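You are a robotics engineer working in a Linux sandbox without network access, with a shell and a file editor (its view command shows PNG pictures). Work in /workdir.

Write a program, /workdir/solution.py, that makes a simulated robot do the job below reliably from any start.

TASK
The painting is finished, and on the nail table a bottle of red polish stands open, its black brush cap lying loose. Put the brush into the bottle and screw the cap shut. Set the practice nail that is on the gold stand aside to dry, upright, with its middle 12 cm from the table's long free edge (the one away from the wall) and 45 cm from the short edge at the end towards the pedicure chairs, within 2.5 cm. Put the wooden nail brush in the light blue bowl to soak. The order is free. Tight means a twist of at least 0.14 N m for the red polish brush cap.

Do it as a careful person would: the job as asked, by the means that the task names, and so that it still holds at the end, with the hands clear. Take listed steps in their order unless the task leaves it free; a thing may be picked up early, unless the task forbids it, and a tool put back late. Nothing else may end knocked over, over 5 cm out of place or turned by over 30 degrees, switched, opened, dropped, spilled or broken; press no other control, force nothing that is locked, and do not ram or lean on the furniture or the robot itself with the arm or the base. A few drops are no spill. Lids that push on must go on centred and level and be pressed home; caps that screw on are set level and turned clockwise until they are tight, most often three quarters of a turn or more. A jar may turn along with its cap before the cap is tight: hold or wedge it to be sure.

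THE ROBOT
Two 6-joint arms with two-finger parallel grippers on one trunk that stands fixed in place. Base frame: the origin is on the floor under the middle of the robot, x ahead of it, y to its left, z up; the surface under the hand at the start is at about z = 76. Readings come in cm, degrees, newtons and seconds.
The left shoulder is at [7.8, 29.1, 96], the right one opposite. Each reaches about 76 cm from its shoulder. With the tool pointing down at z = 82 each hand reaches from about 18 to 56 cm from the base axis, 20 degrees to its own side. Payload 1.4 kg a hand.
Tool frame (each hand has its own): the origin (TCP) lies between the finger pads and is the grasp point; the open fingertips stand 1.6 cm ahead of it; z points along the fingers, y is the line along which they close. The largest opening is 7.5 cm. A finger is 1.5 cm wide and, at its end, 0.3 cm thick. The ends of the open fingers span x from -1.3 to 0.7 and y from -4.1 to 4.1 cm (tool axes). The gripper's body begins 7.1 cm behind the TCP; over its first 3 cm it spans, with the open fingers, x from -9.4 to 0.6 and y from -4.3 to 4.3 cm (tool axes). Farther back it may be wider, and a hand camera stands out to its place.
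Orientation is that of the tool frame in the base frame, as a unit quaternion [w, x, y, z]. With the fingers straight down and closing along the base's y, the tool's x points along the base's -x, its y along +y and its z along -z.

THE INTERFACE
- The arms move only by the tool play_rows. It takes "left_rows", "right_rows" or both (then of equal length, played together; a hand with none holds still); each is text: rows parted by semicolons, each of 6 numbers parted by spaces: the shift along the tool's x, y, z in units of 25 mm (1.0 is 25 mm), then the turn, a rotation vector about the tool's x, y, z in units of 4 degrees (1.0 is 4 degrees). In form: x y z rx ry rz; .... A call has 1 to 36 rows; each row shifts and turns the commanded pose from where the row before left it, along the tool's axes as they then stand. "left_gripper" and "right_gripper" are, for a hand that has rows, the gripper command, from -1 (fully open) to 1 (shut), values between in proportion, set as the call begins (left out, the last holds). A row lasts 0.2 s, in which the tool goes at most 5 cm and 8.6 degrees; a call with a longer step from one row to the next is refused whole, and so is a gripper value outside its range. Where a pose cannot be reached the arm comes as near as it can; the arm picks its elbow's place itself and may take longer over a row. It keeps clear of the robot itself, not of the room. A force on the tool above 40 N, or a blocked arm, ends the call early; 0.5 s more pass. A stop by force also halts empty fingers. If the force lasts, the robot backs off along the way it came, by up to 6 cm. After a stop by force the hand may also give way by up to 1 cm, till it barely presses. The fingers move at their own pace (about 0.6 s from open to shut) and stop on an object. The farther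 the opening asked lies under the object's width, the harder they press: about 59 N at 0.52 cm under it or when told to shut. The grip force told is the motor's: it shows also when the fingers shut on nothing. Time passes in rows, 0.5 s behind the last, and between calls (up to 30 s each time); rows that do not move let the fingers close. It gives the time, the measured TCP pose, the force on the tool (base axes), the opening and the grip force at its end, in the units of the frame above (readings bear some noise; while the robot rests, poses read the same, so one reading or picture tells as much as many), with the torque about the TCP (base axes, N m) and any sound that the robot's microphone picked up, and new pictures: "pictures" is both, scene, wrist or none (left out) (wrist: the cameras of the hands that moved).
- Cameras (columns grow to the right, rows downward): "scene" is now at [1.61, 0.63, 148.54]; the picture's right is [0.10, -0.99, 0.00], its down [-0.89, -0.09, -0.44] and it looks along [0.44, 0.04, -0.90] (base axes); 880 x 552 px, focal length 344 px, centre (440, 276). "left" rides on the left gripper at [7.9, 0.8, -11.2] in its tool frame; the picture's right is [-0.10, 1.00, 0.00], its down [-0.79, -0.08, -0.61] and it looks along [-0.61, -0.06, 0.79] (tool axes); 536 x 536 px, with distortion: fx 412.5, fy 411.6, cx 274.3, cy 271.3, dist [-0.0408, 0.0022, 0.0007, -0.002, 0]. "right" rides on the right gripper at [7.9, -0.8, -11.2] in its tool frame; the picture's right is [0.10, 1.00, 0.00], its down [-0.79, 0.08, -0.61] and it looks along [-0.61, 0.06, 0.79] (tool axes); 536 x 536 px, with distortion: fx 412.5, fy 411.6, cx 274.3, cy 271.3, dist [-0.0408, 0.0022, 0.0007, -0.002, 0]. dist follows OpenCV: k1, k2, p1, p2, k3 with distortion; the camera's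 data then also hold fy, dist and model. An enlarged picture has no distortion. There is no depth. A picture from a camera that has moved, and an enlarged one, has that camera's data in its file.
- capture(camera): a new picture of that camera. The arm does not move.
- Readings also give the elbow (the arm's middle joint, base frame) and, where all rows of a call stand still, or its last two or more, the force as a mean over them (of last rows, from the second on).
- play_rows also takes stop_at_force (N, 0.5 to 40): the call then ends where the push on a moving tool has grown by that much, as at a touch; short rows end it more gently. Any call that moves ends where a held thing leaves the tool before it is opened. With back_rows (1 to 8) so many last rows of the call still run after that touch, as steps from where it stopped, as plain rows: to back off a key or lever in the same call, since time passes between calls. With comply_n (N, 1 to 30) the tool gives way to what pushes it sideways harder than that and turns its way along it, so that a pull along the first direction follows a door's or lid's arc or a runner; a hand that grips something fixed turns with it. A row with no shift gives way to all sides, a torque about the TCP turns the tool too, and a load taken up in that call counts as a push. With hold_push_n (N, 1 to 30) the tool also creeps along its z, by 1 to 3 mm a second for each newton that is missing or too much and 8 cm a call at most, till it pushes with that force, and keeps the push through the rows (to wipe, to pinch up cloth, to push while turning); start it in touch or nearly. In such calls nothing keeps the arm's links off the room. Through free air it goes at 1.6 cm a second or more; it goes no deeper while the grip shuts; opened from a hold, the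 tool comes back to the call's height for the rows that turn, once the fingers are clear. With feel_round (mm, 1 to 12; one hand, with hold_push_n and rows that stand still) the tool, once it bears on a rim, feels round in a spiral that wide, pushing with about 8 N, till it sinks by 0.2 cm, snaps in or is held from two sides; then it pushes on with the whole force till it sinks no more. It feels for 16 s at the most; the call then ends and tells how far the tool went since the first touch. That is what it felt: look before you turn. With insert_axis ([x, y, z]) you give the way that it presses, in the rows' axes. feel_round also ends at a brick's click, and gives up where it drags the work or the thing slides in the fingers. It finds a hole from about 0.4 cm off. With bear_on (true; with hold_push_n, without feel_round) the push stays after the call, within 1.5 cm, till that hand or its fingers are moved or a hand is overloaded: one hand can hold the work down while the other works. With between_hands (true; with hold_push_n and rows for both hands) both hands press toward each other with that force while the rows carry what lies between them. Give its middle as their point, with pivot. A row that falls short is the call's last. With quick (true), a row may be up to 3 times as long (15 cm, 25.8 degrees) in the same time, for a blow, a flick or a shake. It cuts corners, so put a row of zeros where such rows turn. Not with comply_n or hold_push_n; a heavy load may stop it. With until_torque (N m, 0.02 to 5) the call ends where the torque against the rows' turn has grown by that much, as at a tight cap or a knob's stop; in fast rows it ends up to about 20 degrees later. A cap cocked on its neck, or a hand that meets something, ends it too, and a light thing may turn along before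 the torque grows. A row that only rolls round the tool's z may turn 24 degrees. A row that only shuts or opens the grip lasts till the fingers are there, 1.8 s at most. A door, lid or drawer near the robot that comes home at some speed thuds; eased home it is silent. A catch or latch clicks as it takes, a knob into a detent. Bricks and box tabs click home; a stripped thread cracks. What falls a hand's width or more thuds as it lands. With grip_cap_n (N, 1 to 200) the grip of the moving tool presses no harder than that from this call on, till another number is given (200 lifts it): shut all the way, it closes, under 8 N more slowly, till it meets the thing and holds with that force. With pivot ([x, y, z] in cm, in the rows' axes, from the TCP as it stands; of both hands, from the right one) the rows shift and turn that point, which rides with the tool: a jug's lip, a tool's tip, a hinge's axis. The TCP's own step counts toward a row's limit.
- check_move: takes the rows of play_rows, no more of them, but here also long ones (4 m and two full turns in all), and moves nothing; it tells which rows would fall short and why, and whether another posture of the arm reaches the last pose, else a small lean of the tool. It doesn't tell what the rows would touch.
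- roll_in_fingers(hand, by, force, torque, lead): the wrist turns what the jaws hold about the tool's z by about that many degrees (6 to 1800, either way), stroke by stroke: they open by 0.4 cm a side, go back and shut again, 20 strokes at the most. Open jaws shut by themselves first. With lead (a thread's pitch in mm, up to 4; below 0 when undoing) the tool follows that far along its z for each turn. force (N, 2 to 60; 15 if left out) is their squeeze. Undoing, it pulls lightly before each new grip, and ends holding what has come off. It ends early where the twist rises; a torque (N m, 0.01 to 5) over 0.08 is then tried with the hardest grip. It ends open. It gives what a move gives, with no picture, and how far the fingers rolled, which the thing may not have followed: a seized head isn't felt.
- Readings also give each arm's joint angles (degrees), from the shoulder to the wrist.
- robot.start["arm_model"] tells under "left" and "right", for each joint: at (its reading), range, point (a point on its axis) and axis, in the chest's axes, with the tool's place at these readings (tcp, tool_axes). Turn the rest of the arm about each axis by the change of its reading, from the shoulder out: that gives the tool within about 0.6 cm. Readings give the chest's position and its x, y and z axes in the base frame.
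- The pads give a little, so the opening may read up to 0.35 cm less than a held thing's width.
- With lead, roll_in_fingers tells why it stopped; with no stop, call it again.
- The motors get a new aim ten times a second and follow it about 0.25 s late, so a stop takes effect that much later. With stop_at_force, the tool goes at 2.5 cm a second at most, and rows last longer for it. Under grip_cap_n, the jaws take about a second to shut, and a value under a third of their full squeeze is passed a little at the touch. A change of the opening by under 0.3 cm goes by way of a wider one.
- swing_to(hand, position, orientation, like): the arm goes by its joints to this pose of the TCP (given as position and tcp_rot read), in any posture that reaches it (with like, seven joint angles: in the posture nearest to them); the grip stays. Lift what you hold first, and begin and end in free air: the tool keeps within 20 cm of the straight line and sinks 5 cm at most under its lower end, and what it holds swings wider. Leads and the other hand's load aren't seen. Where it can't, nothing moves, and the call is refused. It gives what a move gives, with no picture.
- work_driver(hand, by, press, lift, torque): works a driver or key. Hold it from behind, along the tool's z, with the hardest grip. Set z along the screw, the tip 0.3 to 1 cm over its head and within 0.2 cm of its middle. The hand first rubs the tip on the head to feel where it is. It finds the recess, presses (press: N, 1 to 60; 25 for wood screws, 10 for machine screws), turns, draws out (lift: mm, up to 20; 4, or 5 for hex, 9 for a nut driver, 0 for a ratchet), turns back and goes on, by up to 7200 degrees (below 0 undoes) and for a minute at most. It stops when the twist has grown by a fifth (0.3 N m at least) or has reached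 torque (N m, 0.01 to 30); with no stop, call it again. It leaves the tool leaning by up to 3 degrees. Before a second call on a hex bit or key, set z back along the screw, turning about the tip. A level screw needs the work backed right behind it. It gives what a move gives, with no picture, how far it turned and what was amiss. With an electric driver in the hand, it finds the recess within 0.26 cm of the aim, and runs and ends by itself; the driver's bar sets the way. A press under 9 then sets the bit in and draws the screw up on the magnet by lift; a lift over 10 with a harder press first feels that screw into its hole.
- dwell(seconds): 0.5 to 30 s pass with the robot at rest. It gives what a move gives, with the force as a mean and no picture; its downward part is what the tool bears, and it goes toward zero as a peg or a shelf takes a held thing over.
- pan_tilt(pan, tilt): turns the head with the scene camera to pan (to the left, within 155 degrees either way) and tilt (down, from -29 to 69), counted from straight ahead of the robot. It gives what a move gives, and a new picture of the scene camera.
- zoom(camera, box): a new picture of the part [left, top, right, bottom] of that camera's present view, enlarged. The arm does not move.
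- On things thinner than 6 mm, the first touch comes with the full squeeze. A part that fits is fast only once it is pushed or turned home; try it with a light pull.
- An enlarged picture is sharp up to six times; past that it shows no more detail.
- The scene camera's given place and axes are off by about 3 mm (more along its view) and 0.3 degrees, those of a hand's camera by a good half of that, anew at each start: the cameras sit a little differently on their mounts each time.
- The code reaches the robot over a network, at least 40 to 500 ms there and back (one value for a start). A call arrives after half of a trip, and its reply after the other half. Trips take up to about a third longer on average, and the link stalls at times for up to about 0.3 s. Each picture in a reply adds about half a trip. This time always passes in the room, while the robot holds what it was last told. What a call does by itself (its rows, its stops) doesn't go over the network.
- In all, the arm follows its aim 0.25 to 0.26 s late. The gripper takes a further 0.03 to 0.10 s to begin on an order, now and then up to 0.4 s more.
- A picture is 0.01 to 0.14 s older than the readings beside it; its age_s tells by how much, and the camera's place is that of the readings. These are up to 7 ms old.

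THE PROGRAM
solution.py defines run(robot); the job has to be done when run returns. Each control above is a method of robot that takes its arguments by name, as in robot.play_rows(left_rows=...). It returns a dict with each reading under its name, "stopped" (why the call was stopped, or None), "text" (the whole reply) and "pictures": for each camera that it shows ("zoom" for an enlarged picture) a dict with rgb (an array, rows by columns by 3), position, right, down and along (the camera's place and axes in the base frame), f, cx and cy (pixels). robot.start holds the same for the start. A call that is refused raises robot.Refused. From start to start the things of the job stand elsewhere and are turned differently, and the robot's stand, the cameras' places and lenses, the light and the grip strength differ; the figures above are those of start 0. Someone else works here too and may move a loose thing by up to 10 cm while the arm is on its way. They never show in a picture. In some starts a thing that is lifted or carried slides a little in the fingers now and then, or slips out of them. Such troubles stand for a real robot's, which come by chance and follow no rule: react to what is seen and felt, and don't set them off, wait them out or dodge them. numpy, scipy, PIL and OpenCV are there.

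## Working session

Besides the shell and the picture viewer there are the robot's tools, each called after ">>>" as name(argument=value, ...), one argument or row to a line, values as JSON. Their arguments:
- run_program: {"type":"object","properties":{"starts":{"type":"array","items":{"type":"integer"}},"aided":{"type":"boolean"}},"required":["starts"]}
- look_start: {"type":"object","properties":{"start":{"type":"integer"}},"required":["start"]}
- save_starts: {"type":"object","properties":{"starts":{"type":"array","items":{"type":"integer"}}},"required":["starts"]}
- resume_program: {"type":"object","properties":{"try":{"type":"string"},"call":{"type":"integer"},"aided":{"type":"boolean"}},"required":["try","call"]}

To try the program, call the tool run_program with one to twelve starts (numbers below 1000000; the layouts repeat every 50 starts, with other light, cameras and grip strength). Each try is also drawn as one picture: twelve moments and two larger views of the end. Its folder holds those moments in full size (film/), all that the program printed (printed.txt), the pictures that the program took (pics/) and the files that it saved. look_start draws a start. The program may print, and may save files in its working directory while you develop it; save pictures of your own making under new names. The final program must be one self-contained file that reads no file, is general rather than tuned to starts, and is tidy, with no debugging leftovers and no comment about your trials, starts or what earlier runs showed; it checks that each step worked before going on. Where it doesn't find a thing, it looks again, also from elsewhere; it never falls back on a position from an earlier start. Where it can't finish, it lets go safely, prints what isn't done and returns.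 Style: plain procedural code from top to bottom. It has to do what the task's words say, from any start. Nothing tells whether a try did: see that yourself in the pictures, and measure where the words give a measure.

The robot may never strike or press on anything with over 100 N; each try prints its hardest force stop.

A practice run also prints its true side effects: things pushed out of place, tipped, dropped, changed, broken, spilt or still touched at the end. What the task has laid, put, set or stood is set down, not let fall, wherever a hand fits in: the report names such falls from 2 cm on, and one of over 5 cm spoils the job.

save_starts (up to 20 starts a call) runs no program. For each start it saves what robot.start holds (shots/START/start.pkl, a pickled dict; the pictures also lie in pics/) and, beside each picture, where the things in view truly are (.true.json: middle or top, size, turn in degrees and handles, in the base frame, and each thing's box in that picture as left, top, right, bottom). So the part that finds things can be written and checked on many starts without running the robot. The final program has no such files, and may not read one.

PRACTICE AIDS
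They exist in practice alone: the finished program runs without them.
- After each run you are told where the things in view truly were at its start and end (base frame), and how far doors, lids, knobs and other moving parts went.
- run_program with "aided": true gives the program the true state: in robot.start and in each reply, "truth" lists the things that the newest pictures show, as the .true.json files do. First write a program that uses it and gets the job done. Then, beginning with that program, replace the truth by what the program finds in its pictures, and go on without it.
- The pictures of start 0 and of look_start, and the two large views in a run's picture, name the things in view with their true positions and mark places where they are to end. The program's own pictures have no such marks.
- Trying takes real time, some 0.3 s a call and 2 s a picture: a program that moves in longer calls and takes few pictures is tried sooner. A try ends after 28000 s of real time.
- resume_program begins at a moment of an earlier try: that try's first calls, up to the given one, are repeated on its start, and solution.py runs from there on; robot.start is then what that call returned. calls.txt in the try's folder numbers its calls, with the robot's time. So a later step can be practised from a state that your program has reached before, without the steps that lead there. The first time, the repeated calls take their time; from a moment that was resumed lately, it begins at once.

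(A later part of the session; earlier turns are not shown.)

```bash
cd /workdir; cat src/a_head.py src/b_hand.py
```

```text
"""Close the red polish, set the gold nail stand aside and put the nail brush to soak."""
import cv2
import numpy as np
from scipy import ndimage
from scipy.optimize import least_squares
from scipy.spatial.transform import Rotation

# Lengths are in cm and angles in degrees, in the base frame unless said otherwise.
TABLE_Z, TOP_THICKNESS = 76.0, 2.5
UP = np.array([0.0, 0.0, 1.0])
SIDE = {"left": 1, "right": -1}
OTHER = {"left": "right", "right": "left"}

JOINT_LOW = np.array([-148.0, -88, 2, -88, 2, -118])
JOINT_HIGH = np.array([173.0, 118, 175, 88, 178, 118])
JOINT_STICK = np.array([0.13, 0.55, 0.45, 0.28, 0.28, 0.25])  # how far friction holds a joint back
JOINT_SPRING = np.radians([80.0, 80, 80, 10, 10, 10])  # N m for each degree that a joint is off its aim
UPPER_ARM, FOREARM, FOREARM_BEND, WRIST, HAND, CRANK = 26.4, 25.22, 13.76, 7.4, 16.64, 4.41


# ---------------------------------------------------------------- geometry

def unit(v):
    return v / np.linalg.norm(v, axis=-1, keepdims=True)


def turn(vector):
    """Rotation matrix of a rotation vector."""
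    return Rotation.from_rotvec(np.radians(vector)).as_matrix()


def turn_between(first, second):
    """Rotation vector, in the first pose's axes, that leads to the second pose."""
    return np.degrees(Rotation.from_matrix(first[:3, :3].T @ second[:3, :3]).as_rotvec())


def heading(angle):
    a = np.radians(angle)
    return np.stack([np.cos(a), np.sin(a), np.zeros_like(a)], -1)


def bearing(v):
    return np.degrees(np.arctan2(v[..., 1], v[..., 0]))


def wrap(angle):
    return (angle + 180) % 360 - 180


def pose_at(position, axes):
    """Poses are 4 by 4 matrices; most of what follows takes whole stacks of them."""
    pose = np.zeros(np.broadcast_shapes(np.shape(position)[:-1], np.shape(axes)[:-2]) + (4, 4))
    pose[..., :3, :3], pose[..., :3, 3], pose[..., 3, 3] = axes, position, 1
    return pose


def origin(pose):
    return pose[..., :3, 3]


def shifted(pose, shift):
    return pose_at(origin(pose) + shift, pose[..., :3, :3])


def raised(pose, height):
    return shifted(pose, np.multiply.outer(height, UP))


def spun(pose, angles):
    """The pose turned about the vertical through its origin."""
    return pose_at(origin(pose), turn(np.multiply.outer(angles, UP)) @ pose[..., :3, :3])


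def nudged(pose, error):
    """The pose shifted by an error's first three numbers and turned by its last three."""
    return pose_at(origin(pose) + error[..., :3], turn(error[..., 3:]) @ pose[..., :3, :3])


def placed(points, pose):
    return points @ np.swapaxes(pose[..., :3, :3], -1, -2) + origin(pose)[..., None, :]


def distance(first, second):
    """Distance along the table."""
    return np.linalg.norm(first[..., :2] - second[..., :2], axis=-1)


# ---------------------------------------------------------------- the arms' build

def tool_axes(yaw, lean, roll=0.0):
    """Fingers down with the camera behind, then leant to point towards yaw and rolled sideways."""
    yaw, lean, roll = np.broadcast_arrays(yaw, lean, roll)
    angles = np.stack([yaw, roll, 180 - lean], -1).astype(float)
    return Rotation.from_euler("ZXY", angles, degrees=True).as_matrix()


def shoulder(hand):
    return np.array([6.0, 30.0 * SIDE[hand], 96.0])


def forward(hand, joints):
    """The tool's pose, and a point and the axis of each joint, as the motors read them."""
    side, q = SIDE[hand], np.radians(joints).T[..., None]
    out, across = heading(-side * joints[..., 0]), heading(90 - side * joints[..., 0])
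    pitches = [q[1], q[1] + q[2] - np.radians(FOREARM_BEND), q[1:4].sum(0), q[1:4].sum(0) + np.pi / 2]
    upper, fore, link, back = [np.sin(a) * out + np.cos(a) * UP for a in pitches]
    links = np.stack([0 * out, 2 * out, UPPER_ARM * upper, FOREARM * fore, WRIST * link, 0 * out], -2)
    points = shoulder(hand) + np.cumsum(links, -2)
    z = np.sin(q[4]) * link - side * np.cos(q[4]) * across
    x = np.cos(q[5]) * back - side * np.sin(q[5]) * np.cross(z, back)
    hinges = np.stack([0 * out - side * UP, across, across, across, -side * back, -side * z], -2)
    return pose_at(points[..., 5, :] + HAND * z + CRANK * x, np.stack([x, np.cross(z, x), z], -1)), points, hinges


def inverse(hand, pose):
    """Joint angles for a pose of the tool, and how many degrees the tightest joint has to spare."""
    side, x, z = SIDE[hand], pose[..., :3, 0], pose[..., :3, 2]
    wrist = origin(pose) - HAND * z - CRANK * x - shoulder(hand)
    azimuth = bearing(wrist)
    out = heading(azimuth)
    pitch = np.arctan2((z * out).sum(-1), z[..., 2]) % (2 * np.pi)
    sway = np.arcsin(np.clip((z * heading(azimuth + 90)).sum(-1), -1, 1))
    ahead = np.hypot(wrist[..., 0], wrist[..., 1]) - 2 - WRIST * np.sin(pitch)
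    above = wrist[..., 2] - WRIST * np.cos(pitch)
    a, b = UPPER_ARM, FOREARM
    slack = a + b - np.hypot(ahead, above)
    span = a + b - np.maximum(slack, 0.2)
    lift = np.arctan2(ahead, above) - np.arccos(np.clip((a * a + span ** 2 - b * b) / (2 * a * span), -1, 1))
    elbow = np.arccos(np.clip((span ** 2 - a * a - b * b) / (2 * a * b), -1, 1)) + np.radians(FOREARM_BEND)
    back = np.cos(pitch)[..., None] * out - np.sin(pitch)[..., None] * UP
    spin = np.arctan2((np.cross(back, x) * z).sum(-1), (back * x).sum(-1))
    joints = np.degrees(np.stack([-side * np.radians(azimuth), lift, elbow, pitch - lift - elbow,
                                  np.pi / 2 + side * sway, -side * spin], -1))
    return joints, np.minimum(np.minimum(joints - JOINT_LOW, JOINT_HIGH - joints).min(-1), 5 * slack - 3)


# ---------------------------------------------------------------- pictures

def camera_axes(picture):
    return np.stack([picture["right"], picture["down"], picture["along"]], 1)


def project(picture, points):
    local = (np.asarray(points, float) - picture["position"]) @ camera_axes(picture)
    depth = np.maximum(local[..., 2], 1e-3)
    x, y = np.clip(local[..., 0] / depth, -9, 9), np.clip(local[..., 1] / depth, -9, 9)
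    if "dist" in picture:
        k1, k2, p1, p2 = picture["dist"][:4]
        r = np.minimum(x * x + y * y, 2)
        gain = 1 + k1 * r + k2 * r * r
        x, y = (x * gain + 2 * p1 * x * y + p2 * (r + 2 * x * x),
                y * gain + 2 * p2 * x * y + p1 * (r + 2 * y * y))
    return np.stack([picture["cx"] + picture["f"] * x, picture["cy"] + picture.get("fy", picture["f"]) * y], -1)


def sight_lines(picture, pixels):
    lens = np.array([[picture["f"], 0, picture["cx"]], [0, picture.get("fy", picture["f"]), picture["cy"]], [0, 0, 1]])
    flat = cv2.undistortPoints(np.asarray(pixels, float).reshape(-1, 1, 2), lens,
                               np.asarray(picture.get("dist", np.zeros(5)), float)).reshape(-1, 2)
    return unit(np.c_[flat, np.ones(len(flat))] @ camera_axes(picture).T)


def on_table(picture, pixels, height=0.0):
    """Where the pixels' sight lines meet the level at this height over the table."""
    lines = sight_lines(picture, pixels)
    reach = (picture["position"][2] - TABLE_Z - height) / np.maximum(-lines[:, 2], 0.05)
    return picture["position"] + lines * reach[:, None]


def in_frame(picture, pixels, border=1):
    rows, columns = picture["rgb"].shape[:2]
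    return ((pixels > border) & (pixels < np.array([columns, rows]) - 1 - border)).all(-1)


def grid_points(corner, shape, scale):
    rows, columns = np.indices(shape) / scale
    return np.stack([corner[0] + rows, corner[1] + columns, np.full(shape, TABLE_Z)], -1)


def top_view(picture, corner, shape, scale):
    """The picture laid onto the table's level (rows along x, columns along y), and where it covers it."""
    pixels = project(picture, grid_points(corner, shape, scale)).astype(np.float32)
    seen = in_frame(picture, pixels)
    return cv2.remap(picture["rgb"], pixels, None, cv2.INTER_LINEAR) * seen[..., None], seen


def find_spots(picture, farthest):
    """Spots of polish on the table: x, y, size and two colour ratios of each."""
    rows, columns = picture["rgb"].shape[:2]
    lines = sight_lines(picture, [[u, v] for u in np.linspace(0, columns, 5) for v in np.linspace(0, rows, 5)])
    reach = np.minimum((picture["position"][2] - TABLE_Z) / np.maximum(-lines[:, 2], 0.3), farthest)
    cover = (picture["position"] + lines * reach[:, None])[:, :2]
    corner, scale, half = cover.min(0), 10, 11
    view, _ = top_view(picture, corner, tuple((np.ptp(cover, axis=0) * scale).astype(int) + 1), scale)
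    ground = cv2.medianBlur(view, 27).astype(np.float32) + 2
    ratio = (cv2.GaussianBlur(view.astype(np.float32), (0, 0), 0.8) + 2) / ground
    count, labels, stats, middles = cv2.connectedComponentsWithStats((ratio[..., 1] < 0.88).astype(np.uint8))
    offsets = np.mgrid[-half:half + 1, -half:half + 1] / scale
    radii = np.hypot(*offsets)
    spots = []
    for label in range(1, count):
        radius = np.sqrt(stats[label, 4] / np.pi) / scale
        column, row = np.round(middles[label]).astype(int)
        window = np.s_[max(row - half, 0):row + half + 1, max(column - half, 0):column + half + 1]
        own = labels[window] == label
        if not 0.13 < radius < 0.7 or own.shape != radii.shape or own.sum() < 5 or ground[row, column, 1] < 50:
            continue
        dark = 1 - ratio[window][..., 1]
        rim = ratio[window][(radii > radius + 0.2) & (radii < radius + 0.45)]
        weight = np.maximum(dark - 0.3 * dark[own].max(), 1e-6) * own
        weight /= weight.sum()
        colour = 1 - (ratio[window] * weight[..., None]).sum((0, 1))
        narrow, wide = np.linalg.eigvalsh(np.cov(offsets[:, own], aweights=weight[own]))
        if dark[own].max() > 0.18 and wide < 3 * narrow and colour[1] - colour[0] > 0.06 \
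                and np.percentile(abs(rim - 1), 95) < 0.12:
            place = corner + np.array([row, column]) / scale + (offsets * weight).sum((1, 2))
            size = np.sqrt(max(dark[radii < radius + 0.2].sum(), 1)) / scale
            spots.append([*place, size, colour[0] / colour[1], colour[2] / colour[1]])
    return np.array(spots).reshape(-1, 5)


def enlarge(world, camera, picture, point, times):
    """An enlarged picture round a point; the picture tells how that camera stands now."""
    size = np.array(picture["rgb"].shape[1::-1], float)
    half = size / times / 2
    middle = np.clip(project(picture, point), half, size - half)
    box = [int(round(v)) for v in np.r_[middle - half, middle + half]]
    return world["robot"].zoom(camera=camera, box=box)["pictures"]["zoom"]


# ---------------------------------------------------------------- where the hands truly are

def read_joints(world, hand):
    return np.delete(np.array(world["reply"][hand + "_joint angles"], float), 2)


def read_pose(world, hand):
    w, x, y, z = world["reply"][hand + "_tcp_rot"]
    return pose_at(world["reply"][hand + "_position"], Rotation.from_quat([x, y, z, w]).as_matrix())


def opening(world, hand):
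    return world["reply"][hand + "_grip_width"]


def error_basis(hand, joints):
    """Shift and turn of the tool for a typical amount of each fault that an arm may have.

    The first six faults stand for whatever holds only near the present posture."""
    pose, points, hinges = forward(hand, joints)
    tcp, z = origin(pose)[..., None, :], pose[..., :3, 2]
    point, hinge = np.moveaxis(points, -2, 0), np.moveaxis(hinges, -2, 0)
    base = np.broadcast_to(np.eye(3), pose[..., :3, :3].shape)

    def about(axes, pivots):
        return np.concatenate([np.radians(np.cross(axes, tcp - pivots)), axes], -1)

    def mount(axes, pivot, shift, twist):
        return np.concatenate([shift * np.concatenate([axes, 0 * axes], -1), twist * about(axes, pivot[..., None, :])], -2)

    weights = [(1, 15, (point[1] + point[2]) / 2), (2, 10, (point[2] + point[3]) / 2), (2, 5, point[3]),
               (3, 4.5, point[4]), (4, 7, point[4] + 7 * z)]
    torque = sum(newtons / 100 * (np.arange(6) <= link) * (np.cross(UP, at[..., None, :] - points) * hinges).sum(-1)
                 for link, newtons, at in weights)
    by_joint = about(hinges, points)
    return np.swapaxes(np.concatenate([
        mount(base, origin(pose), 0.1, 0.15),
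        by_joint * 0.7,
        (by_joint * (torque * [0, 0.1, 0.1, 0.5, 0.5, 0])[..., None])[..., 1:5, :],
        (by_joint * 0.15 * np.tanh(torque / 0.05)[..., None])[..., 3:5, :],
        mount(np.stack([hinge[4], np.cross(z, hinge[4]), z], -2), point[4] + HAND * z, 0.4, 3.0),
        mount(np.stack([hinge[4], hinge[3], np.cross(hinge[4], hinge[3])], -2), point[4], 0.8, 2.0),
        mount(np.swapaxes(pose[..., :3, :3], -1, -2), origin(pose), 0.2, 0.3),
        mount(base, np.array([45, 0, TABLE_Z]), 0.5, 0.3)], -2), -1, -2)


def pose_error(world, hand, joints):
    return error_basis(hand, joints) @ world[hand]["faults"]


def true_pose(world, hand):
    return nudged(read_pose(world, hand), pose_error(world, hand, read_joints(world, hand)))


def joints_for(world, hand, pose):
    """The joint readings at which the tool truly has this pose, and what the joints have to spare."""
    joints, spare = inverse(hand, pose)
    for _ in range(2):
        joints, spare = inverse(hand, nudged(pose, -pose_error(world, hand, joints)))
    return joints, spare


def displaced(picture, read, error):
    """A hand camera's picture, taken at this read pose, with its place corrected by the tool's error."""
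    camera = nudged(read, error) @ np.linalg.inv(read) @ pose_at(picture["position"], camera_axes(picture))
    return {**picture, **dict(zip(("right", "down", "along", "position"), camera[:3].T))}


def match_spots(spots, slopes, spread, known):
    """The likeliest pairing of spots in a picture with the known ones, and its log-likelihood."""
    unlike = (np.log(spots[:, None, 2] / known[None, :, 2]) / 0.2) ** 2 \
        + (((spots[:, None, 3:] - known[None, :, 3:]) / 0.15) ** 2).sum(-1)

    def rate(shift, doubt):
        blur = slopes @ doubt @ slopes.transpose(0, 2, 1) + np.eye(2) * 0.12 ** 2
        gap = known[None, :, :2] - (spots[:, :2] + slopes @ shift)[:, None]
        far = np.einsum("nmi,nij,nmj->nm", gap, np.linalg.inv(blur), gap)
        return 4.4 - 0.5 * (far + unlike + np.log(np.linalg.det(blur))[:, None]), blur, gap

    first = rate(np.zeros(6), spread)[0]
    best = (0.0, [], np.zeros(6))
    for seed in np.argsort(-first.ravel())[:20]:
        shift, doubt, pairs, total = np.zeros(6), spread, [], 0.0
        while True:
            gain, blur, gap = rate(shift, doubt)
            for i, j in pairs:
                gain[i], gain[:, j] = -1, -1
            i, j = np.unravel_index(gain.argmax() if pairs else seed, gain.shape)
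            if gain[i, j] < (0 if pairs else -12):
                break
            blend = doubt @ slopes[i].T @ np.linalg.inv(blur[i])
            shift, doubt = shift + blend @ gap[i, j], doubt - blend @ slopes[i] @ doubt
            pairs, total = pairs + [(i, j)], total + gain[i, j]
        if total > best[0]:
            best = (total, pairs, shift)
    return best


def hand_look(world, hand):
    """Take a picture with a hand's camera and learn the arm's faults from the spots in it."""
    arm = world[hand]
    picture = world["robot"].capture(camera=hand)["pictures"][hand]
    read = read_pose(world, hand)
    basis = error_basis(hand, read_joints(world, hand))
    error, spread = basis @ arm["faults"], basis @ arm["doubt"] @ basis.T
    guess = displaced(picture, read, error)
    spots = find_spots(guess, 55)
    if len(spots) < 2 or len(world["spots"]) < 2:
        return {**guess, "spots": 0}
    pixels = project(guess, np.c_[spots[:, :2], np.full(len(spots), TABLE_Z)])

    def places(shift):
        return on_table(displaced(picture, read, error + shift), pixels)[:, :2]

    slopes = np.stack([(places(0.1 * step) - spots[:, :2]) / 0.1 for step in np.eye(6)], -1)
    likelihood, pairs, shift = match_spots(spots, slopes, 2 * spread, world["spots"])
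    if likelihood < 8:
        return {**guess, "spots": 0}
    seen, known = np.array(pairs).T
    stiffness = np.linalg.inv(spread)
    root = np.linalg.cholesky(stiffness).T
    fit = least_squares(lambda s: np.r_[(places(s)[seen] - world["spots"][known, :2]).ravel() / 0.04, root @ s],
                        shift, loss="soft_l1", f_scale=2)
    blend = arm["doubt"] @ basis.T @ stiffness
    left = np.linalg.inv(fit.jac[:-6].T @ fit.jac[:-6] + stiffness)
    arm["faults"] = arm["faults"] + blend @ fit.x
    arm["doubt"] = arm["doubt"] - blend @ (spread - left) @ blend.T
    note("look", hand, len(spots), len(pairs), likelihood, fit.x, error + fit.x)  # DEBUG
    return {**displaced(picture, read, error + fit.x), "spots": len(pairs)}


# ---------------------------------------------------------------- moving

def take_reply(world, hand, reply):
    """Keep a reply's readings; what was learnt for the last posture fades as the arm leaves it."""
    arm, before = world[hand], read_joints(world, hand)
    world["reply"] = reply
    keep = np.ones(len(arm["faults"]))
    keep[:6] = 0.95 * np.exp(-abs(read_joints(world, hand) - before).max() / 40)
    arm["faults"] = keep * arm["faults"]
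    arm["doubt"] = arm["doubt"] * np.outer(keep, keep) + np.diag(1 - keep ** 2)


def play(world, hand, aims, **options):
    """Send the motors through these joint angles."""
    arm = world[hand]
    aims = np.vstack([arm["aim"], aims])
    poses = forward(hand, aims)[0]
    rows = []
    for start, end in zip(poses, poses[1:]):
        shift, twist = origin(end) - origin(start), turn_between(start, end)
        parts = int(max(np.linalg.norm(shift) / 4.8, np.linalg.norm(twist) / 8.3)) + 1
        for part in range(parts):
            row = np.r_[shift @ start[:3, :3] @ turn(twist * part / parts) / 2.5, twist / 4] / parts
            rows.append(" ".join("%.5f" % value for value in row))
    for first in range(0, len(rows), 36):
        reply = world["robot"].play_rows(**{hand + "_rows": ";".join(rows[first:first + 36])}, **options)
        take_reply(world, hand, reply)
        if reply["stopped"] or "out of reach" in reply["text"]:
            note("STOP", hand, reply["stopped"], [l for l in reply["text"].split("\n") if "reach" in l], read_joints(world, hand))  # DEBUG
            arm.update(aim=read_joints(world, hand), drag=np.zeros(6), stopped=True)
            raise RuntimeError("the %s arm stopped short (%s)" % (hand, (reply["stopped"] or "out of reach").split(";")[0]))
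    arm["aim"] = aims[-1]


def restate_aim(world, hand):
    """A stop leaves the motors' aim unsure; in free air, give it anew as a whole pose."""
    pose = forward(hand, world[hand]["aim"])[0]
    world[hand]["stopped"] = False
    rotation = np.roll(Rotation.from_matrix(pose[:3, :3]).as_quat(), 1)
    take_reply(world, hand, world["robot"].swing_to(hand=hand, position=origin(pose).tolist(), orientation=rotation.tolist()))


def drive(world, hand, path, touching=False):
    """Lead the joints along a path of readings, aiming ahead by what friction and weight hold them back.

    Both are learnt from where the joints come to rest, unless the tool may be touching something."""
    arm, joints = world[hand], read_joints(world, hand)
    aims = []
    for goal in np.clip(path, JOINT_LOW + 1, JOINT_HIGH - 1):
        arm["drag"] = np.clip(arm["drag"] + (goal - joints) / 0.1, -1, 1)
        aims.append(np.clip(goal + arm["sag"] + arm["stick"] * arm["drag"], JOINT_LOW + 0.3, JOINT_HIGH - 0.3))
        joints = goal
    play(world, hand, aims)
    short = joints - read_joints(world, hand)
    note("   drive", hand, arm["drag"], short, arm["sag"], arm["stick"], level=3)  # DEBUG
    trace(world, hand, touching, path)  # DEBUG
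    if not touching:
        short = np.clip(short, -0.7, 0.7)
        arm["sag"] = np.clip(arm["sag"] + 0.6 * short, -3, 3)
        arm["stick"] = np.clip(arm["stick"] + 0.3 * short * arm["drag"], 0.2 * JOINT_STICK, 2 * JOINT_STICK)


def line(start, end, step):
    """Poses along the straight way between two poses, step cm or twice as many degrees apart."""
    shift, twist = origin(end) - origin(start), turn_between(start, end)
    count = int(max(np.linalg.norm(shift), np.linalg.norm(twist) / 2) / step) + 1
    shares = np.arange(1, count + 1)[:, None] / count
    return pose_at(origin(start) + shares * shift, start[:3, :3] @ turn(shares * twist))


def move(world, hand, pose, step=1.5, touching=False):
    """Go straight to a pose; gives by how much the tool ends off it."""
    drive(world, hand, joints_for(world, hand, line(true_pose(world, hand), pose, step))[0], touching)
    note("  move", hand, origin(pose), origin(true_pose(world, hand)) - origin(pose), level=2)  # DEBUG
    return origin(true_pose(world, hand)) - origin(pose)


def settle(world, hand, pose, within=0.15):
    """Go to a pose in free air, and correct the tool until it truly stands there."""
    for _ in range(4):
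        miss = np.linalg.norm(move(world, hand, pose))
        if miss < within:
            return
    if miss > 1:
        raise RuntimeError("the %s hand does not get to its place" % hand)


def set_fingers(world, hand, width, force=200):
    command = float(np.clip(1 - 2 * width / 7.5, -1, 1))
    play(world, hand, [world[hand]["aim"]] * 4, grip_cap_n=force, **{hand + "_gripper": command})
    return opening(world, hand)
```

```bash
cd /workdir; cat src/d_map.py src/e_plan.py src/dbg.py
```

```text
# ---------------------------------------------------------------- what is in the way

CELL, MAP_CORNER, MAP_SHAPE, MAP_LEVELS = 0.5, np.array([-40.0, -115.0]), (270, 460), 36
PLATE, PLATE_HEIGHT = np.array([[-8, -41], [-8, 41], [16, 41], [16, -41]]), 13.5  # the arms stand on it
# A finger's cross-sections in the tool frame: z, its least x, and its thickness.
FINGER = np.array([(-7.1, -9.6, 2.8), (-5.7, -9.6, 2.6), (-4, -5.2, 2.3), (-2, -3.5, 1.5), (0, -2, 0.75), (1.6, -0.7, 0.3)])


def cell_of(points):
    return np.clip(np.round((points[..., :2] - MAP_CORNER) / CELL), 0, np.array(MAP_SHAPE) - 1).astype(np.int32)


def solids_of(name, place):
    return [placed(points, resting_pose(name, *place)) for points in SOLIDS[name]]


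def clutter_heights(world, views):
    """How high anything but the known things may stand on each cell, judged by what it hides of the table."""
    ground = grid_points(MAP_CORNER, MAP_SHAPE, 1 / CELL)
    masks = []
    for view in views:
        hidden = (paint(view, "table") < 0) & (paint(view, "towel") < 0)
        for name, place in world["things"].items():
            hidden &= ~silhouette(view, solids_of(name, place), 0.7)
        masks.append(ndimage.binary_opening(ndimage.binary_closing(hidden), iterations=2).astype(np.float32))
    heights, blocked = np.zeros(MAP_SHAPE), table_margin(world, ground) > 1.5
    for level in range(28):
        for view, mask in zip(views, masks):
            blocked &= sample(mask, project(view, ground + level * CELL * UP)) > 0.5
        heights += CELL * blocked
    labels, count = ndimage.label(heights > 0)
    index = np.arange(count + 1)
    areas = ndimage.sum(heights > 0, labels, index) * CELL ** 2
    eye = views[0]["position"]
    steepness = (eye[2] - TABLE_Z) / np.maximum(np.linalg.norm(ground[..., :2] - eye[:2], axis=2), 1)
    tallest = np.clip(ndimage.maximum(heights, labels, index)[labels] - 2.5 * steepness, 2.8, 11)
    return np.clip(heights + 1, 2.8, tallest) * (areas[labels] > 3)


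def footprint(points):
    mask = np.zeros(MAP_SHAPE, np.uint8)
    return cv2.fillConvexPoly(mask, cv2.convexHull(np.ascontiguousarray(cell_of(points)[:, ::-1])), 1) > 0


def free_space(world, *leave_out):
    """For each level and cell, how far it is to the nearest thing but those named."""
    things = {name: place for name, place in world["things"].items() if name not in leave_out}
    heights = np.maximum(world["clutter"], PLATE_HEIGHT * footprint(PLATE))
    for name in things.keys() - {"bowl"}:
        for points in solids_of(name, things[name]):
            heights = np.maximum(heights, (points[:, 2].max() - TABLE_Z) * footprint(points))
    levels = CELL * np.arange(MAP_LEVELS)[:, None, None]
    free = heights <= levels
    if "bowl" in things:
        radii = distance(grid_points(MAP_CORNER, MAP_SHAPE, 1 / CELL), things["bowl"])
        free &= (radii > np.interp(levels, [0, 2, 5.5, 6], [4.5, 6.4, 7.0, 0])) | ((radii < 5.6) & (levels > 1))
    aside = CELL * np.array([cv2.distanceTransform(level.astype(np.uint8), cv2.DIST_L2, 5) for level in free]).clip(0, 40)
    space = aside.copy()
    for above in range(1, 8):
        space[above:] = np.minimum(space[above:], np.hypot(aside[:-above], above * CELL))
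    return space - CELL / 2


def clearance(space, points):
    """The least distance of each set of points from the things on the table."""
    cells = cell_of(points)
    levels = np.clip(np.round((points[..., 2] - TABLE_Z) / CELL), 0, MAP_LEVELS - 1).astype(int)
    return space[levels, cells[..., 0], cells[..., 1]].min(-1)


def box_points(x, y, z, step=1.5):
    spans = [np.linspace(a, b, int(np.ceil(abs(b - a) / step)) + 1) for a, b in (x, y, z)]
    points = np.stack(np.meshgrid(*spans), -1).reshape(-1, 3)
    return points[((points == points.min(0)) | (points == points.max(0))).any(1)]


def skin_points(name):
    """Points all over a thing, in its own frame."""
    skins = []
    for points in SOLIDS[name]:
        widest = points[np.hypot(*points[:, :2].T).argmax(), 2]
        outline = points[points[:, 2] == widest][::2] * [1, 1, 0]
        outline = np.vstack([outline * [share, 1, 1] for share in ((1, 0.6, 0.2) if name == "brush" else (1,))])
        skins += [outline + height * UP for height in np.linspace(points[:, 2].min(), points[:, 2].max(), 3)]
    return np.vstack(skins)


def hand_points(hand, width):
    """Points on the fingers, the gripper's body, its camera and the wrist, in the tool frame."""
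    camera = 0.85 * SIDE[hand]
    parts = [box_points((-9.6, 0.6), (-4.5, 4.5), (-10.1, -7.1), 2.3),
             box_points((7.3, 10.1), (camera - 1.4, camera + 1.4), (-13.7, -10.9)),
             box_points((1, 6), (camera, camera), (-12.4, -12.4)),
             rings((3.3, -13), (5, -16), (5, -20))[::3] - [CRANK, 0, 0]]
    for z in (-8.8, -7.1, -5.7, -4, -2.6, -1.3, 0, 0.8, 1.6):
        least, thick = np.interp(z, FINGER[:, 0], FINGER[:, 1]), np.interp(z, FINGER[:, 0], FINGER[:, 2])
        parts += [box_points((least, 0.7), (side * width / 2, side * (width / 2 + thick)), (z, z)) for side in (1, -1)]
    return np.vstack(parts)


# ---------------------------------------------------------------- choosing grasps and ways

TURNS = np.arange(0.0, 360, 15)
# How each thing is taken: the point that the fingers aim at, their opening, the bounds of its width,
# the squeeze in newtons, and in how many of the turns it is the same to them.
HOLDS = {
    "cap": dict(point=[0, 0, 1.1], opening=3.8, widths=(1.6, 2.5), squeeze=50, alike=1),
    "stand": dict(point=[0, 0, 1.0], opening=5.2, widths=(3.1, 4.1), squeeze=20, alike=len(TURNS)),
    "brush": dict(point=[0, 0, 2.3], opening=6.2, widths=(2.8, 5.2), squeeze=25, alike=2),
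    **dict.fromkeys(SHUT_BOTTLES, dict(point=[0, 0, 2.0], opening=4.9, widths=(2.9, 3.8), squeeze=45, alike=len(TURNS))),
}
TOUCH = 0.2  # how far the tool is sent beyond what it is to touch
CAP_LEAN = -33  # with this lean the cap can be brought upright without the camera meeting the table


def grasps_of(name):
    """Poses of the tool in a thing's own frame, and the yaw, lean and roll of each."""
    yaws = {"cap": [0, 180], "brush": [0, -15, 15, -30, 30]}.get(name, [0])
    rolls = [0, -12, 12, -24, 24] if name == "brush" else [0]
    leans = [CAP_LEAN] * (name == "cap") + [-15, 0, 15, 28, 38, 45, 51]
    angles = np.array([(yaw, lean, roll) for yaw in yaws for lean in leans for roll in rolls], float)
    axes, hold, rest = tool_axes(*angles.T), HOLDS[name], resting_pose(name, 0, 0)
    point = placed(np.array([hold["point"]]), rest)[0]
    depth = -(axes[:, 2] @ hand_points("left", hold["opening"]).T).min(1)
    back = np.maximum(TABLE_Z + depth - point[2], 0) / axes[:, 2, 2]
    return np.linalg.inv(rest) @ pose_at(point + back[:, None] * axes[..., 2], axes), angles


def pose_costs(world, hand, poses, width, space):
    """How awkward each pose of the tool is, by what it leaves the joints and how near other things come."""
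    flat = poses.reshape(-1, 4, 4)
    costs = np.full(len(flat), np.inf)
    hopeful = np.flatnonzero(inverse(hand, flat)[1] > -8)
    points = hand_points(hand, width)
    for first in range(0, len(hopeful), 1000):
        some = hopeful[first:first + 1000]
        spare = joints_for(world, hand, flat[some])[1]
        clear = clearance(space, placed(points, flat[some]))
        costs[some] = np.where((spare > 3) & (clear > 0.4), 25 / spare.clip(3, 30) + 3 / clear.clip(0.4, 4), np.inf)
    return costs.reshape(poses.shape[:-2])


def drying_place(world):
    return world["table"]["corner"] + world["table"]["axes"] @ [12, 45]


def free_spots(world, space, start, end, room=7.5, most=20):
    """Bare places on the table with room round them, those with the least detour first."""
    ground = grid_points(MAP_CORNER, MAP_SHAPE, 1 / CELL)
    clear = np.min([space[0], CELL * ndimage.distance_transform_edt(world["bare"]) + 1,
                    table_margin(world, ground) - 1.5, distance(ground, drying_place(world))], 0)
    step = int(room / 0.75)
    spots = ground[::step, ::step][clear[::step, ::step] > room]
    detours = distance(spots, start) + distance(spots, end)
    order = np.argsort(detours)[:most]
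    return spots[order], detours[order]


def grip_costs(world, name, place, space):
    """How awkward a thing at this place is to grip: by hand, turn of the thing that changes nothing, and grasp."""
    hold = HOLDS[name]
    sources = spun(resting_pose(name, *place), TURNS[::len(TURNS) // hold["alike"]])
    poses = sources[:, None] @ grasps_of(name)[0]
    return sources, np.array([pose_costs(world, hand, poses, hold["opening"], space) for hand in SIDE])


def plan_room(world, name):
    """If a bottle hems a thing in: that bottle, and hand, source, grasp and target for easing it aside."""
    things = world["things"]
    best, plan = grip_costs(world, name, things[name], free_space(world, name))[1].min() - 6, None
    for other in set(SHUT_BOTTLES) & things.keys() - world["eased"]:
        if best < 4 or distance(things[other], things[name]) > 14:
            continue
        space = free_space(world, other)
        sources, take = grip_costs(world, other, things[other], space)
        for step in 3.5 * heading(TURNS[::2]):
            if clearance(space, skin_points(other) + origin(sources[0]) + step) < 1:
                continue
            both = take + grip_costs(world, other, things[other] + step, space)[1]
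            after = {**world, "things": {**things, other: things[other] + step}}
            cost = both.min() / 2 + grip_costs(after, name, things[name], free_space(after, name))[1].min()
            if cost < best:
                side, source, grasp = np.unravel_index(both.argmin(), both.shape)
                best, plan = cost, (other, list(SIDE)[side], sources[source], grasps_of(other)[0][grasp],
                                    shifted(sources[source], step))
                note(" room", other, step, both.min(), cost)  # DEBUG
    return plan


def plan_carry(world, name, targets, into=None):
    """The hand, its pose at the grasp, where the thing is to go, and whether that is one of the targets.

    Otherwise it is a stop from which the other hand or another grasp gets it there more easily."""
    grasps, angles = grasps_of(name)
    hold, space = HOLDS[name], free_space(world, name)

    def costs(poses, chosen, room=space):
        """By hand, pose of the thing and grasp."""
        table = np.full((2, *poses.shape[:-2], len(grasps)), np.inf)
        for row, hand, some in zip(table, SIDE, np.broadcast_to(chosen, (2, len(grasps)))):
            row[..., some] = pose_costs(world, hand, poses[..., None, :, :] @ grasps[some], hold["opening"], room)
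        return table

    dislike = (wrap(2 * angles[:, 0]) / 30) ** 2 + (angles[:, 1] / 50) ** 2 + (angles[:, 2] / 10) ** 2
    turns = TURNS.reshape(hold["alike"], -1).T
    sources, take = grip_costs(world, name, world["things"][name], space)
    take = take + dislike
    taken = np.isfinite(take.min(1)) & (take.min(1).argsort(1).argsort(1) < 12)
    last = (angles == [180, CAP_LEAN, 0]).all(1) if name == "cap" else taken | (dislike < 1)
    put = costs(targets, last, free_space(world, name, into))
    direct = take.min(1) + put.min(1)
    spots, detours = free_spots(world, space, origin(sources[0]), origin(targets[0]))
    if direct.min() > 9 and len(spots):
        stops = np.array([spun(resting_pose(name, *spot[:2]), alike) for spot in spots for alike in turns])
        rest = costs(stops, taken | last)
        onward = (rest.min(2) + dislike + put.min(1)[:, None]).min((0, 2)).clip(0, 50)
        total = take.min(1)[:, None] + rest.min(2) + (onward + 0.03 * detours.repeat(len(turns)))[:, None]
        note("plan", name, direct.min(), total.min(), take.min((1, 2)), put.min((1, 2)))  # DEBUG
        if total.min() < direct.min():
            side, stop, grasp = np.unravel_index(total.argmin(), total.shape)
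            source, target = sources[take[side, :, grasp].argmin()], stops[stop, rest[side, stop, :, grasp].argmin()]
            note(" relay", list(SIDE)[side], angles[grasp], origin(target), onward[stop])  # DEBUG
            return list(SIDE)[side], source, grasps[grasp], target, False
    if np.isinf(direct.min()):
        raise RuntimeError("neither hand can get at the " + name)
    side, grasp = np.unravel_index(direct.argmin(), direct.shape)
    source, target = sources[take[side, :, grasp].argmin()], targets[put[side, :, grasp].argmin()]
    note(" direct", name, list(SIDE)[side], angles[grasp], direct.min())  # DEBUG
    return list(SIDE)[side], source, grasps[grasp], target, True


def lifted_way(way, points, space, tops, floor):
    """The way raised until the points clear everything and keep above floor, and what it costs.

    Tops tells how high the things reach with each further quarter of a cm as a margin."""
    cloud = placed(points, way)
    under, cells = cloud[..., 2].min(1), cell_of(cloud)
    lift = np.maximum(TABLE_Z + floor - under, 0)
    run = np.r_[0, np.cumsum(distance(cloud[1:], cloud[:-1]).max(1))]
    first, last = clearance(space, (cloud + lift[:, None, None] * UP)[[0, -1]])
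    margin = np.minimum(first + 0.12 * run, last + 0.12 * (run[-1] - run)) - 0.3
    top = tops[np.clip(4 * margin, 0, len(tops) - 1).astype(int)[:, None], cells[..., 0], cells[..., 1]]
    height = ndimage.maximum_filter1d(under + np.maximum(lift, (top - cloud[..., 2]).max(1)), 3)
    height = np.minimum(np.maximum.accumulate(height), np.maximum.accumulate(height[::-1])[::-1])
    return raised(way, height - under), height.max() + height.mean() + 0.08 * run[-1]


def travel(world, hand, goal, floor):
    """Rise, and cross to above the goal, with the hand and its load at least floor over the table.

    A load stays over the table, and is taken round what stands between rather than high over it."""
    start, load = true_pose(world, hand), world[hand]["load"]
    joints = np.linspace(read_joints(world, hand), joints_for(world, hand, goal)[0], 33)
    direct = nudged(forward(hand, joints)[0], pose_error(world, hand, joints))
    direct[:, 2, 3] = np.linspace(start[2, 3], goal[2, 3], 33)
    points, swerves = hand_points(hand, opening(world, hand)), np.zeros((1, 3))
    if load:
        points = np.vstack([points, placed(skin_points(load["name"]), load["pose"])])
        if distance(origin(start), origin(goal)) > 6:
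            swerves = np.vstack([swerves, 6 * heading(TURNS[::4]), 13 * heading(TURNS[1::3])])
    space = free_space(world)
    tops = TABLE_Z + CELL * np.array([(space < margin / 4).sum(0) for margin in range(8)])
    early = np.interp(np.arange(33), [0, 8, 24], [0, 1, 0])[:, None]
    ways = []
    for first in swerves:
        for second in swerves:
            way, cost = lifted_way(shifted(direct, early * first + early[::-1] * second), points, space, tops, floor)
            faults = max(-inverse(hand, way)[1].min() + 4, 0) + max(5 - table_margin(world, origin(way)).min(), 0) if load else 0
            ways.append((cost + 5 * faults, way))
    way = min(ways, key=lambda found: found[0])[1]
    note("  travel", hand, floor, placed(points, way)[..., 2].min(1).max() - TABLE_Z, level=1 if len(ways) > 1 else 2)  # DEBUG
    joints = joints_for(world, hand, way)[0]
    rows = np.maximum(np.linalg.norm(np.diff(origin(way), axis=0), axis=1) / (2 if load else 3.5), abs(np.diff(joints, axis=0)).max(1) / 7)
    clock = np.r_[0, np.cumsum(rows + 1e-6)]
    ticks = np.linspace(0, clock[-1], int(clock[-1]) + 2)
    rise = joints_for(world, hand, line(start, way[0], 1.5 if load else 2.5))[0]
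    drive(world, hand, np.vstack([rise, np.transpose([np.interp(ticks, clock, angles) for angles in joints.T])]))
    if world[hand]["stopped"]:
        restate_aim(world, hand)


import pickle, time
LEVEL = 1
def _f(a):
    if isinstance(a, np.ndarray): return np.array2string(a, precision=2, suppress_small=True, max_line_width=300, separator=' ').replace('  ', ' ').replace('  ', ' ').replace('[ ', '[').replace(' ]', ']')
    if isinstance(a, (float, np.floating)): return '%.2f' % a
    return str(a)
def note(*a, level=1):
    with open('log.txt' if level <= LEVEL else 'more.txt', 'a') as f: f.write(' '.join(_f(x) for x in a) + '\n')
    if level <= LEVEL: note(*a, level=9)
def _slim(o):
    if isinstance(o, dict): return {k: _slim(v) for k, v in o.items() if k != 'robot' and not (isinstance(v, np.ndarray) and v.dtype == np.float32 and v.ndim == 2)}
    if isinstance(o, tuple): return tuple(_slim(v) for v in o)
    if isinstance(o, np.ndarray) and o.dtype == np.float32: return o.astype(np.float16)
    return o
def keep(name, obj):
    pickle.dump(_slim(obj), open(name + '.pkl', 'wb'))
def trace(world, hand, touching, path):
    with open('trace.txt', 'a') as f: f.write(' '.join('%.3f' % v for v in [SIDE[hand], touching, bool(world[hand].get('load')), abs(path[-1] - path[0]).max(), *read_joints(world, hand), *world[hand]['aim'], *world[hand]['drag']]) + '\n')
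def save_world(world):
    keep('world%03d' % world['reply']['time_s'], world)
NM={'bottle':'red polish','cap':'red polish brush cap','stand':'practice nail on the gold stand','brush':'nail brush','bowl':'soak bowl'}
def truth_of(world, hand, *names):
    if 'truth' not in world['robot'].start: return None
    t = {x['name']: x for x in world['robot'].capture(camera=hand).get('truth', [])}
    return [(*t[NM[n]]['centre'], t[NM[n]]['yaw'], t[NM[n]]['tilt']) if NM[n] in t else None for n in names]
def state(world, h, tag, start):
    r = world['reply']; p = true_pose(world, h); o = truth_of(world, h, 'bottle', 'cap')
    rel = wrap(o[1][3] - o[0][3]) if o and None not in o else None
    tilt = np.degrees((p[:3, :3] @ start[:3, :3].T)[:2, 2])
    note(' ', tag, origin(p) - origin(start), tilt.round(1), np.array(r[h + '_contact_force']), r[h + '_ft_torque'][2], 'w', r[h + '_grip_width'], o and o[0], o and o[1] and o[1][2], 'rel', rel, level=2); world['rel'] = (rel, o and o[0], o and o[1] and o[1][2])


def miss_of(world, hand, pose):
    o = truth_of(world, hand, 'cap', 'bottle')
    if not o or None in o: return o
    d = np.array(o[0][:3]) - o[1][:3]
    return 'true depth %.2f side %.2f z %.1f tilts %s %s' % (d @ heading(bearing(pose[:3, 2])), d[:2] @ pose[:2, 1], o[0][2], o[0][4], o[1][4])
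```

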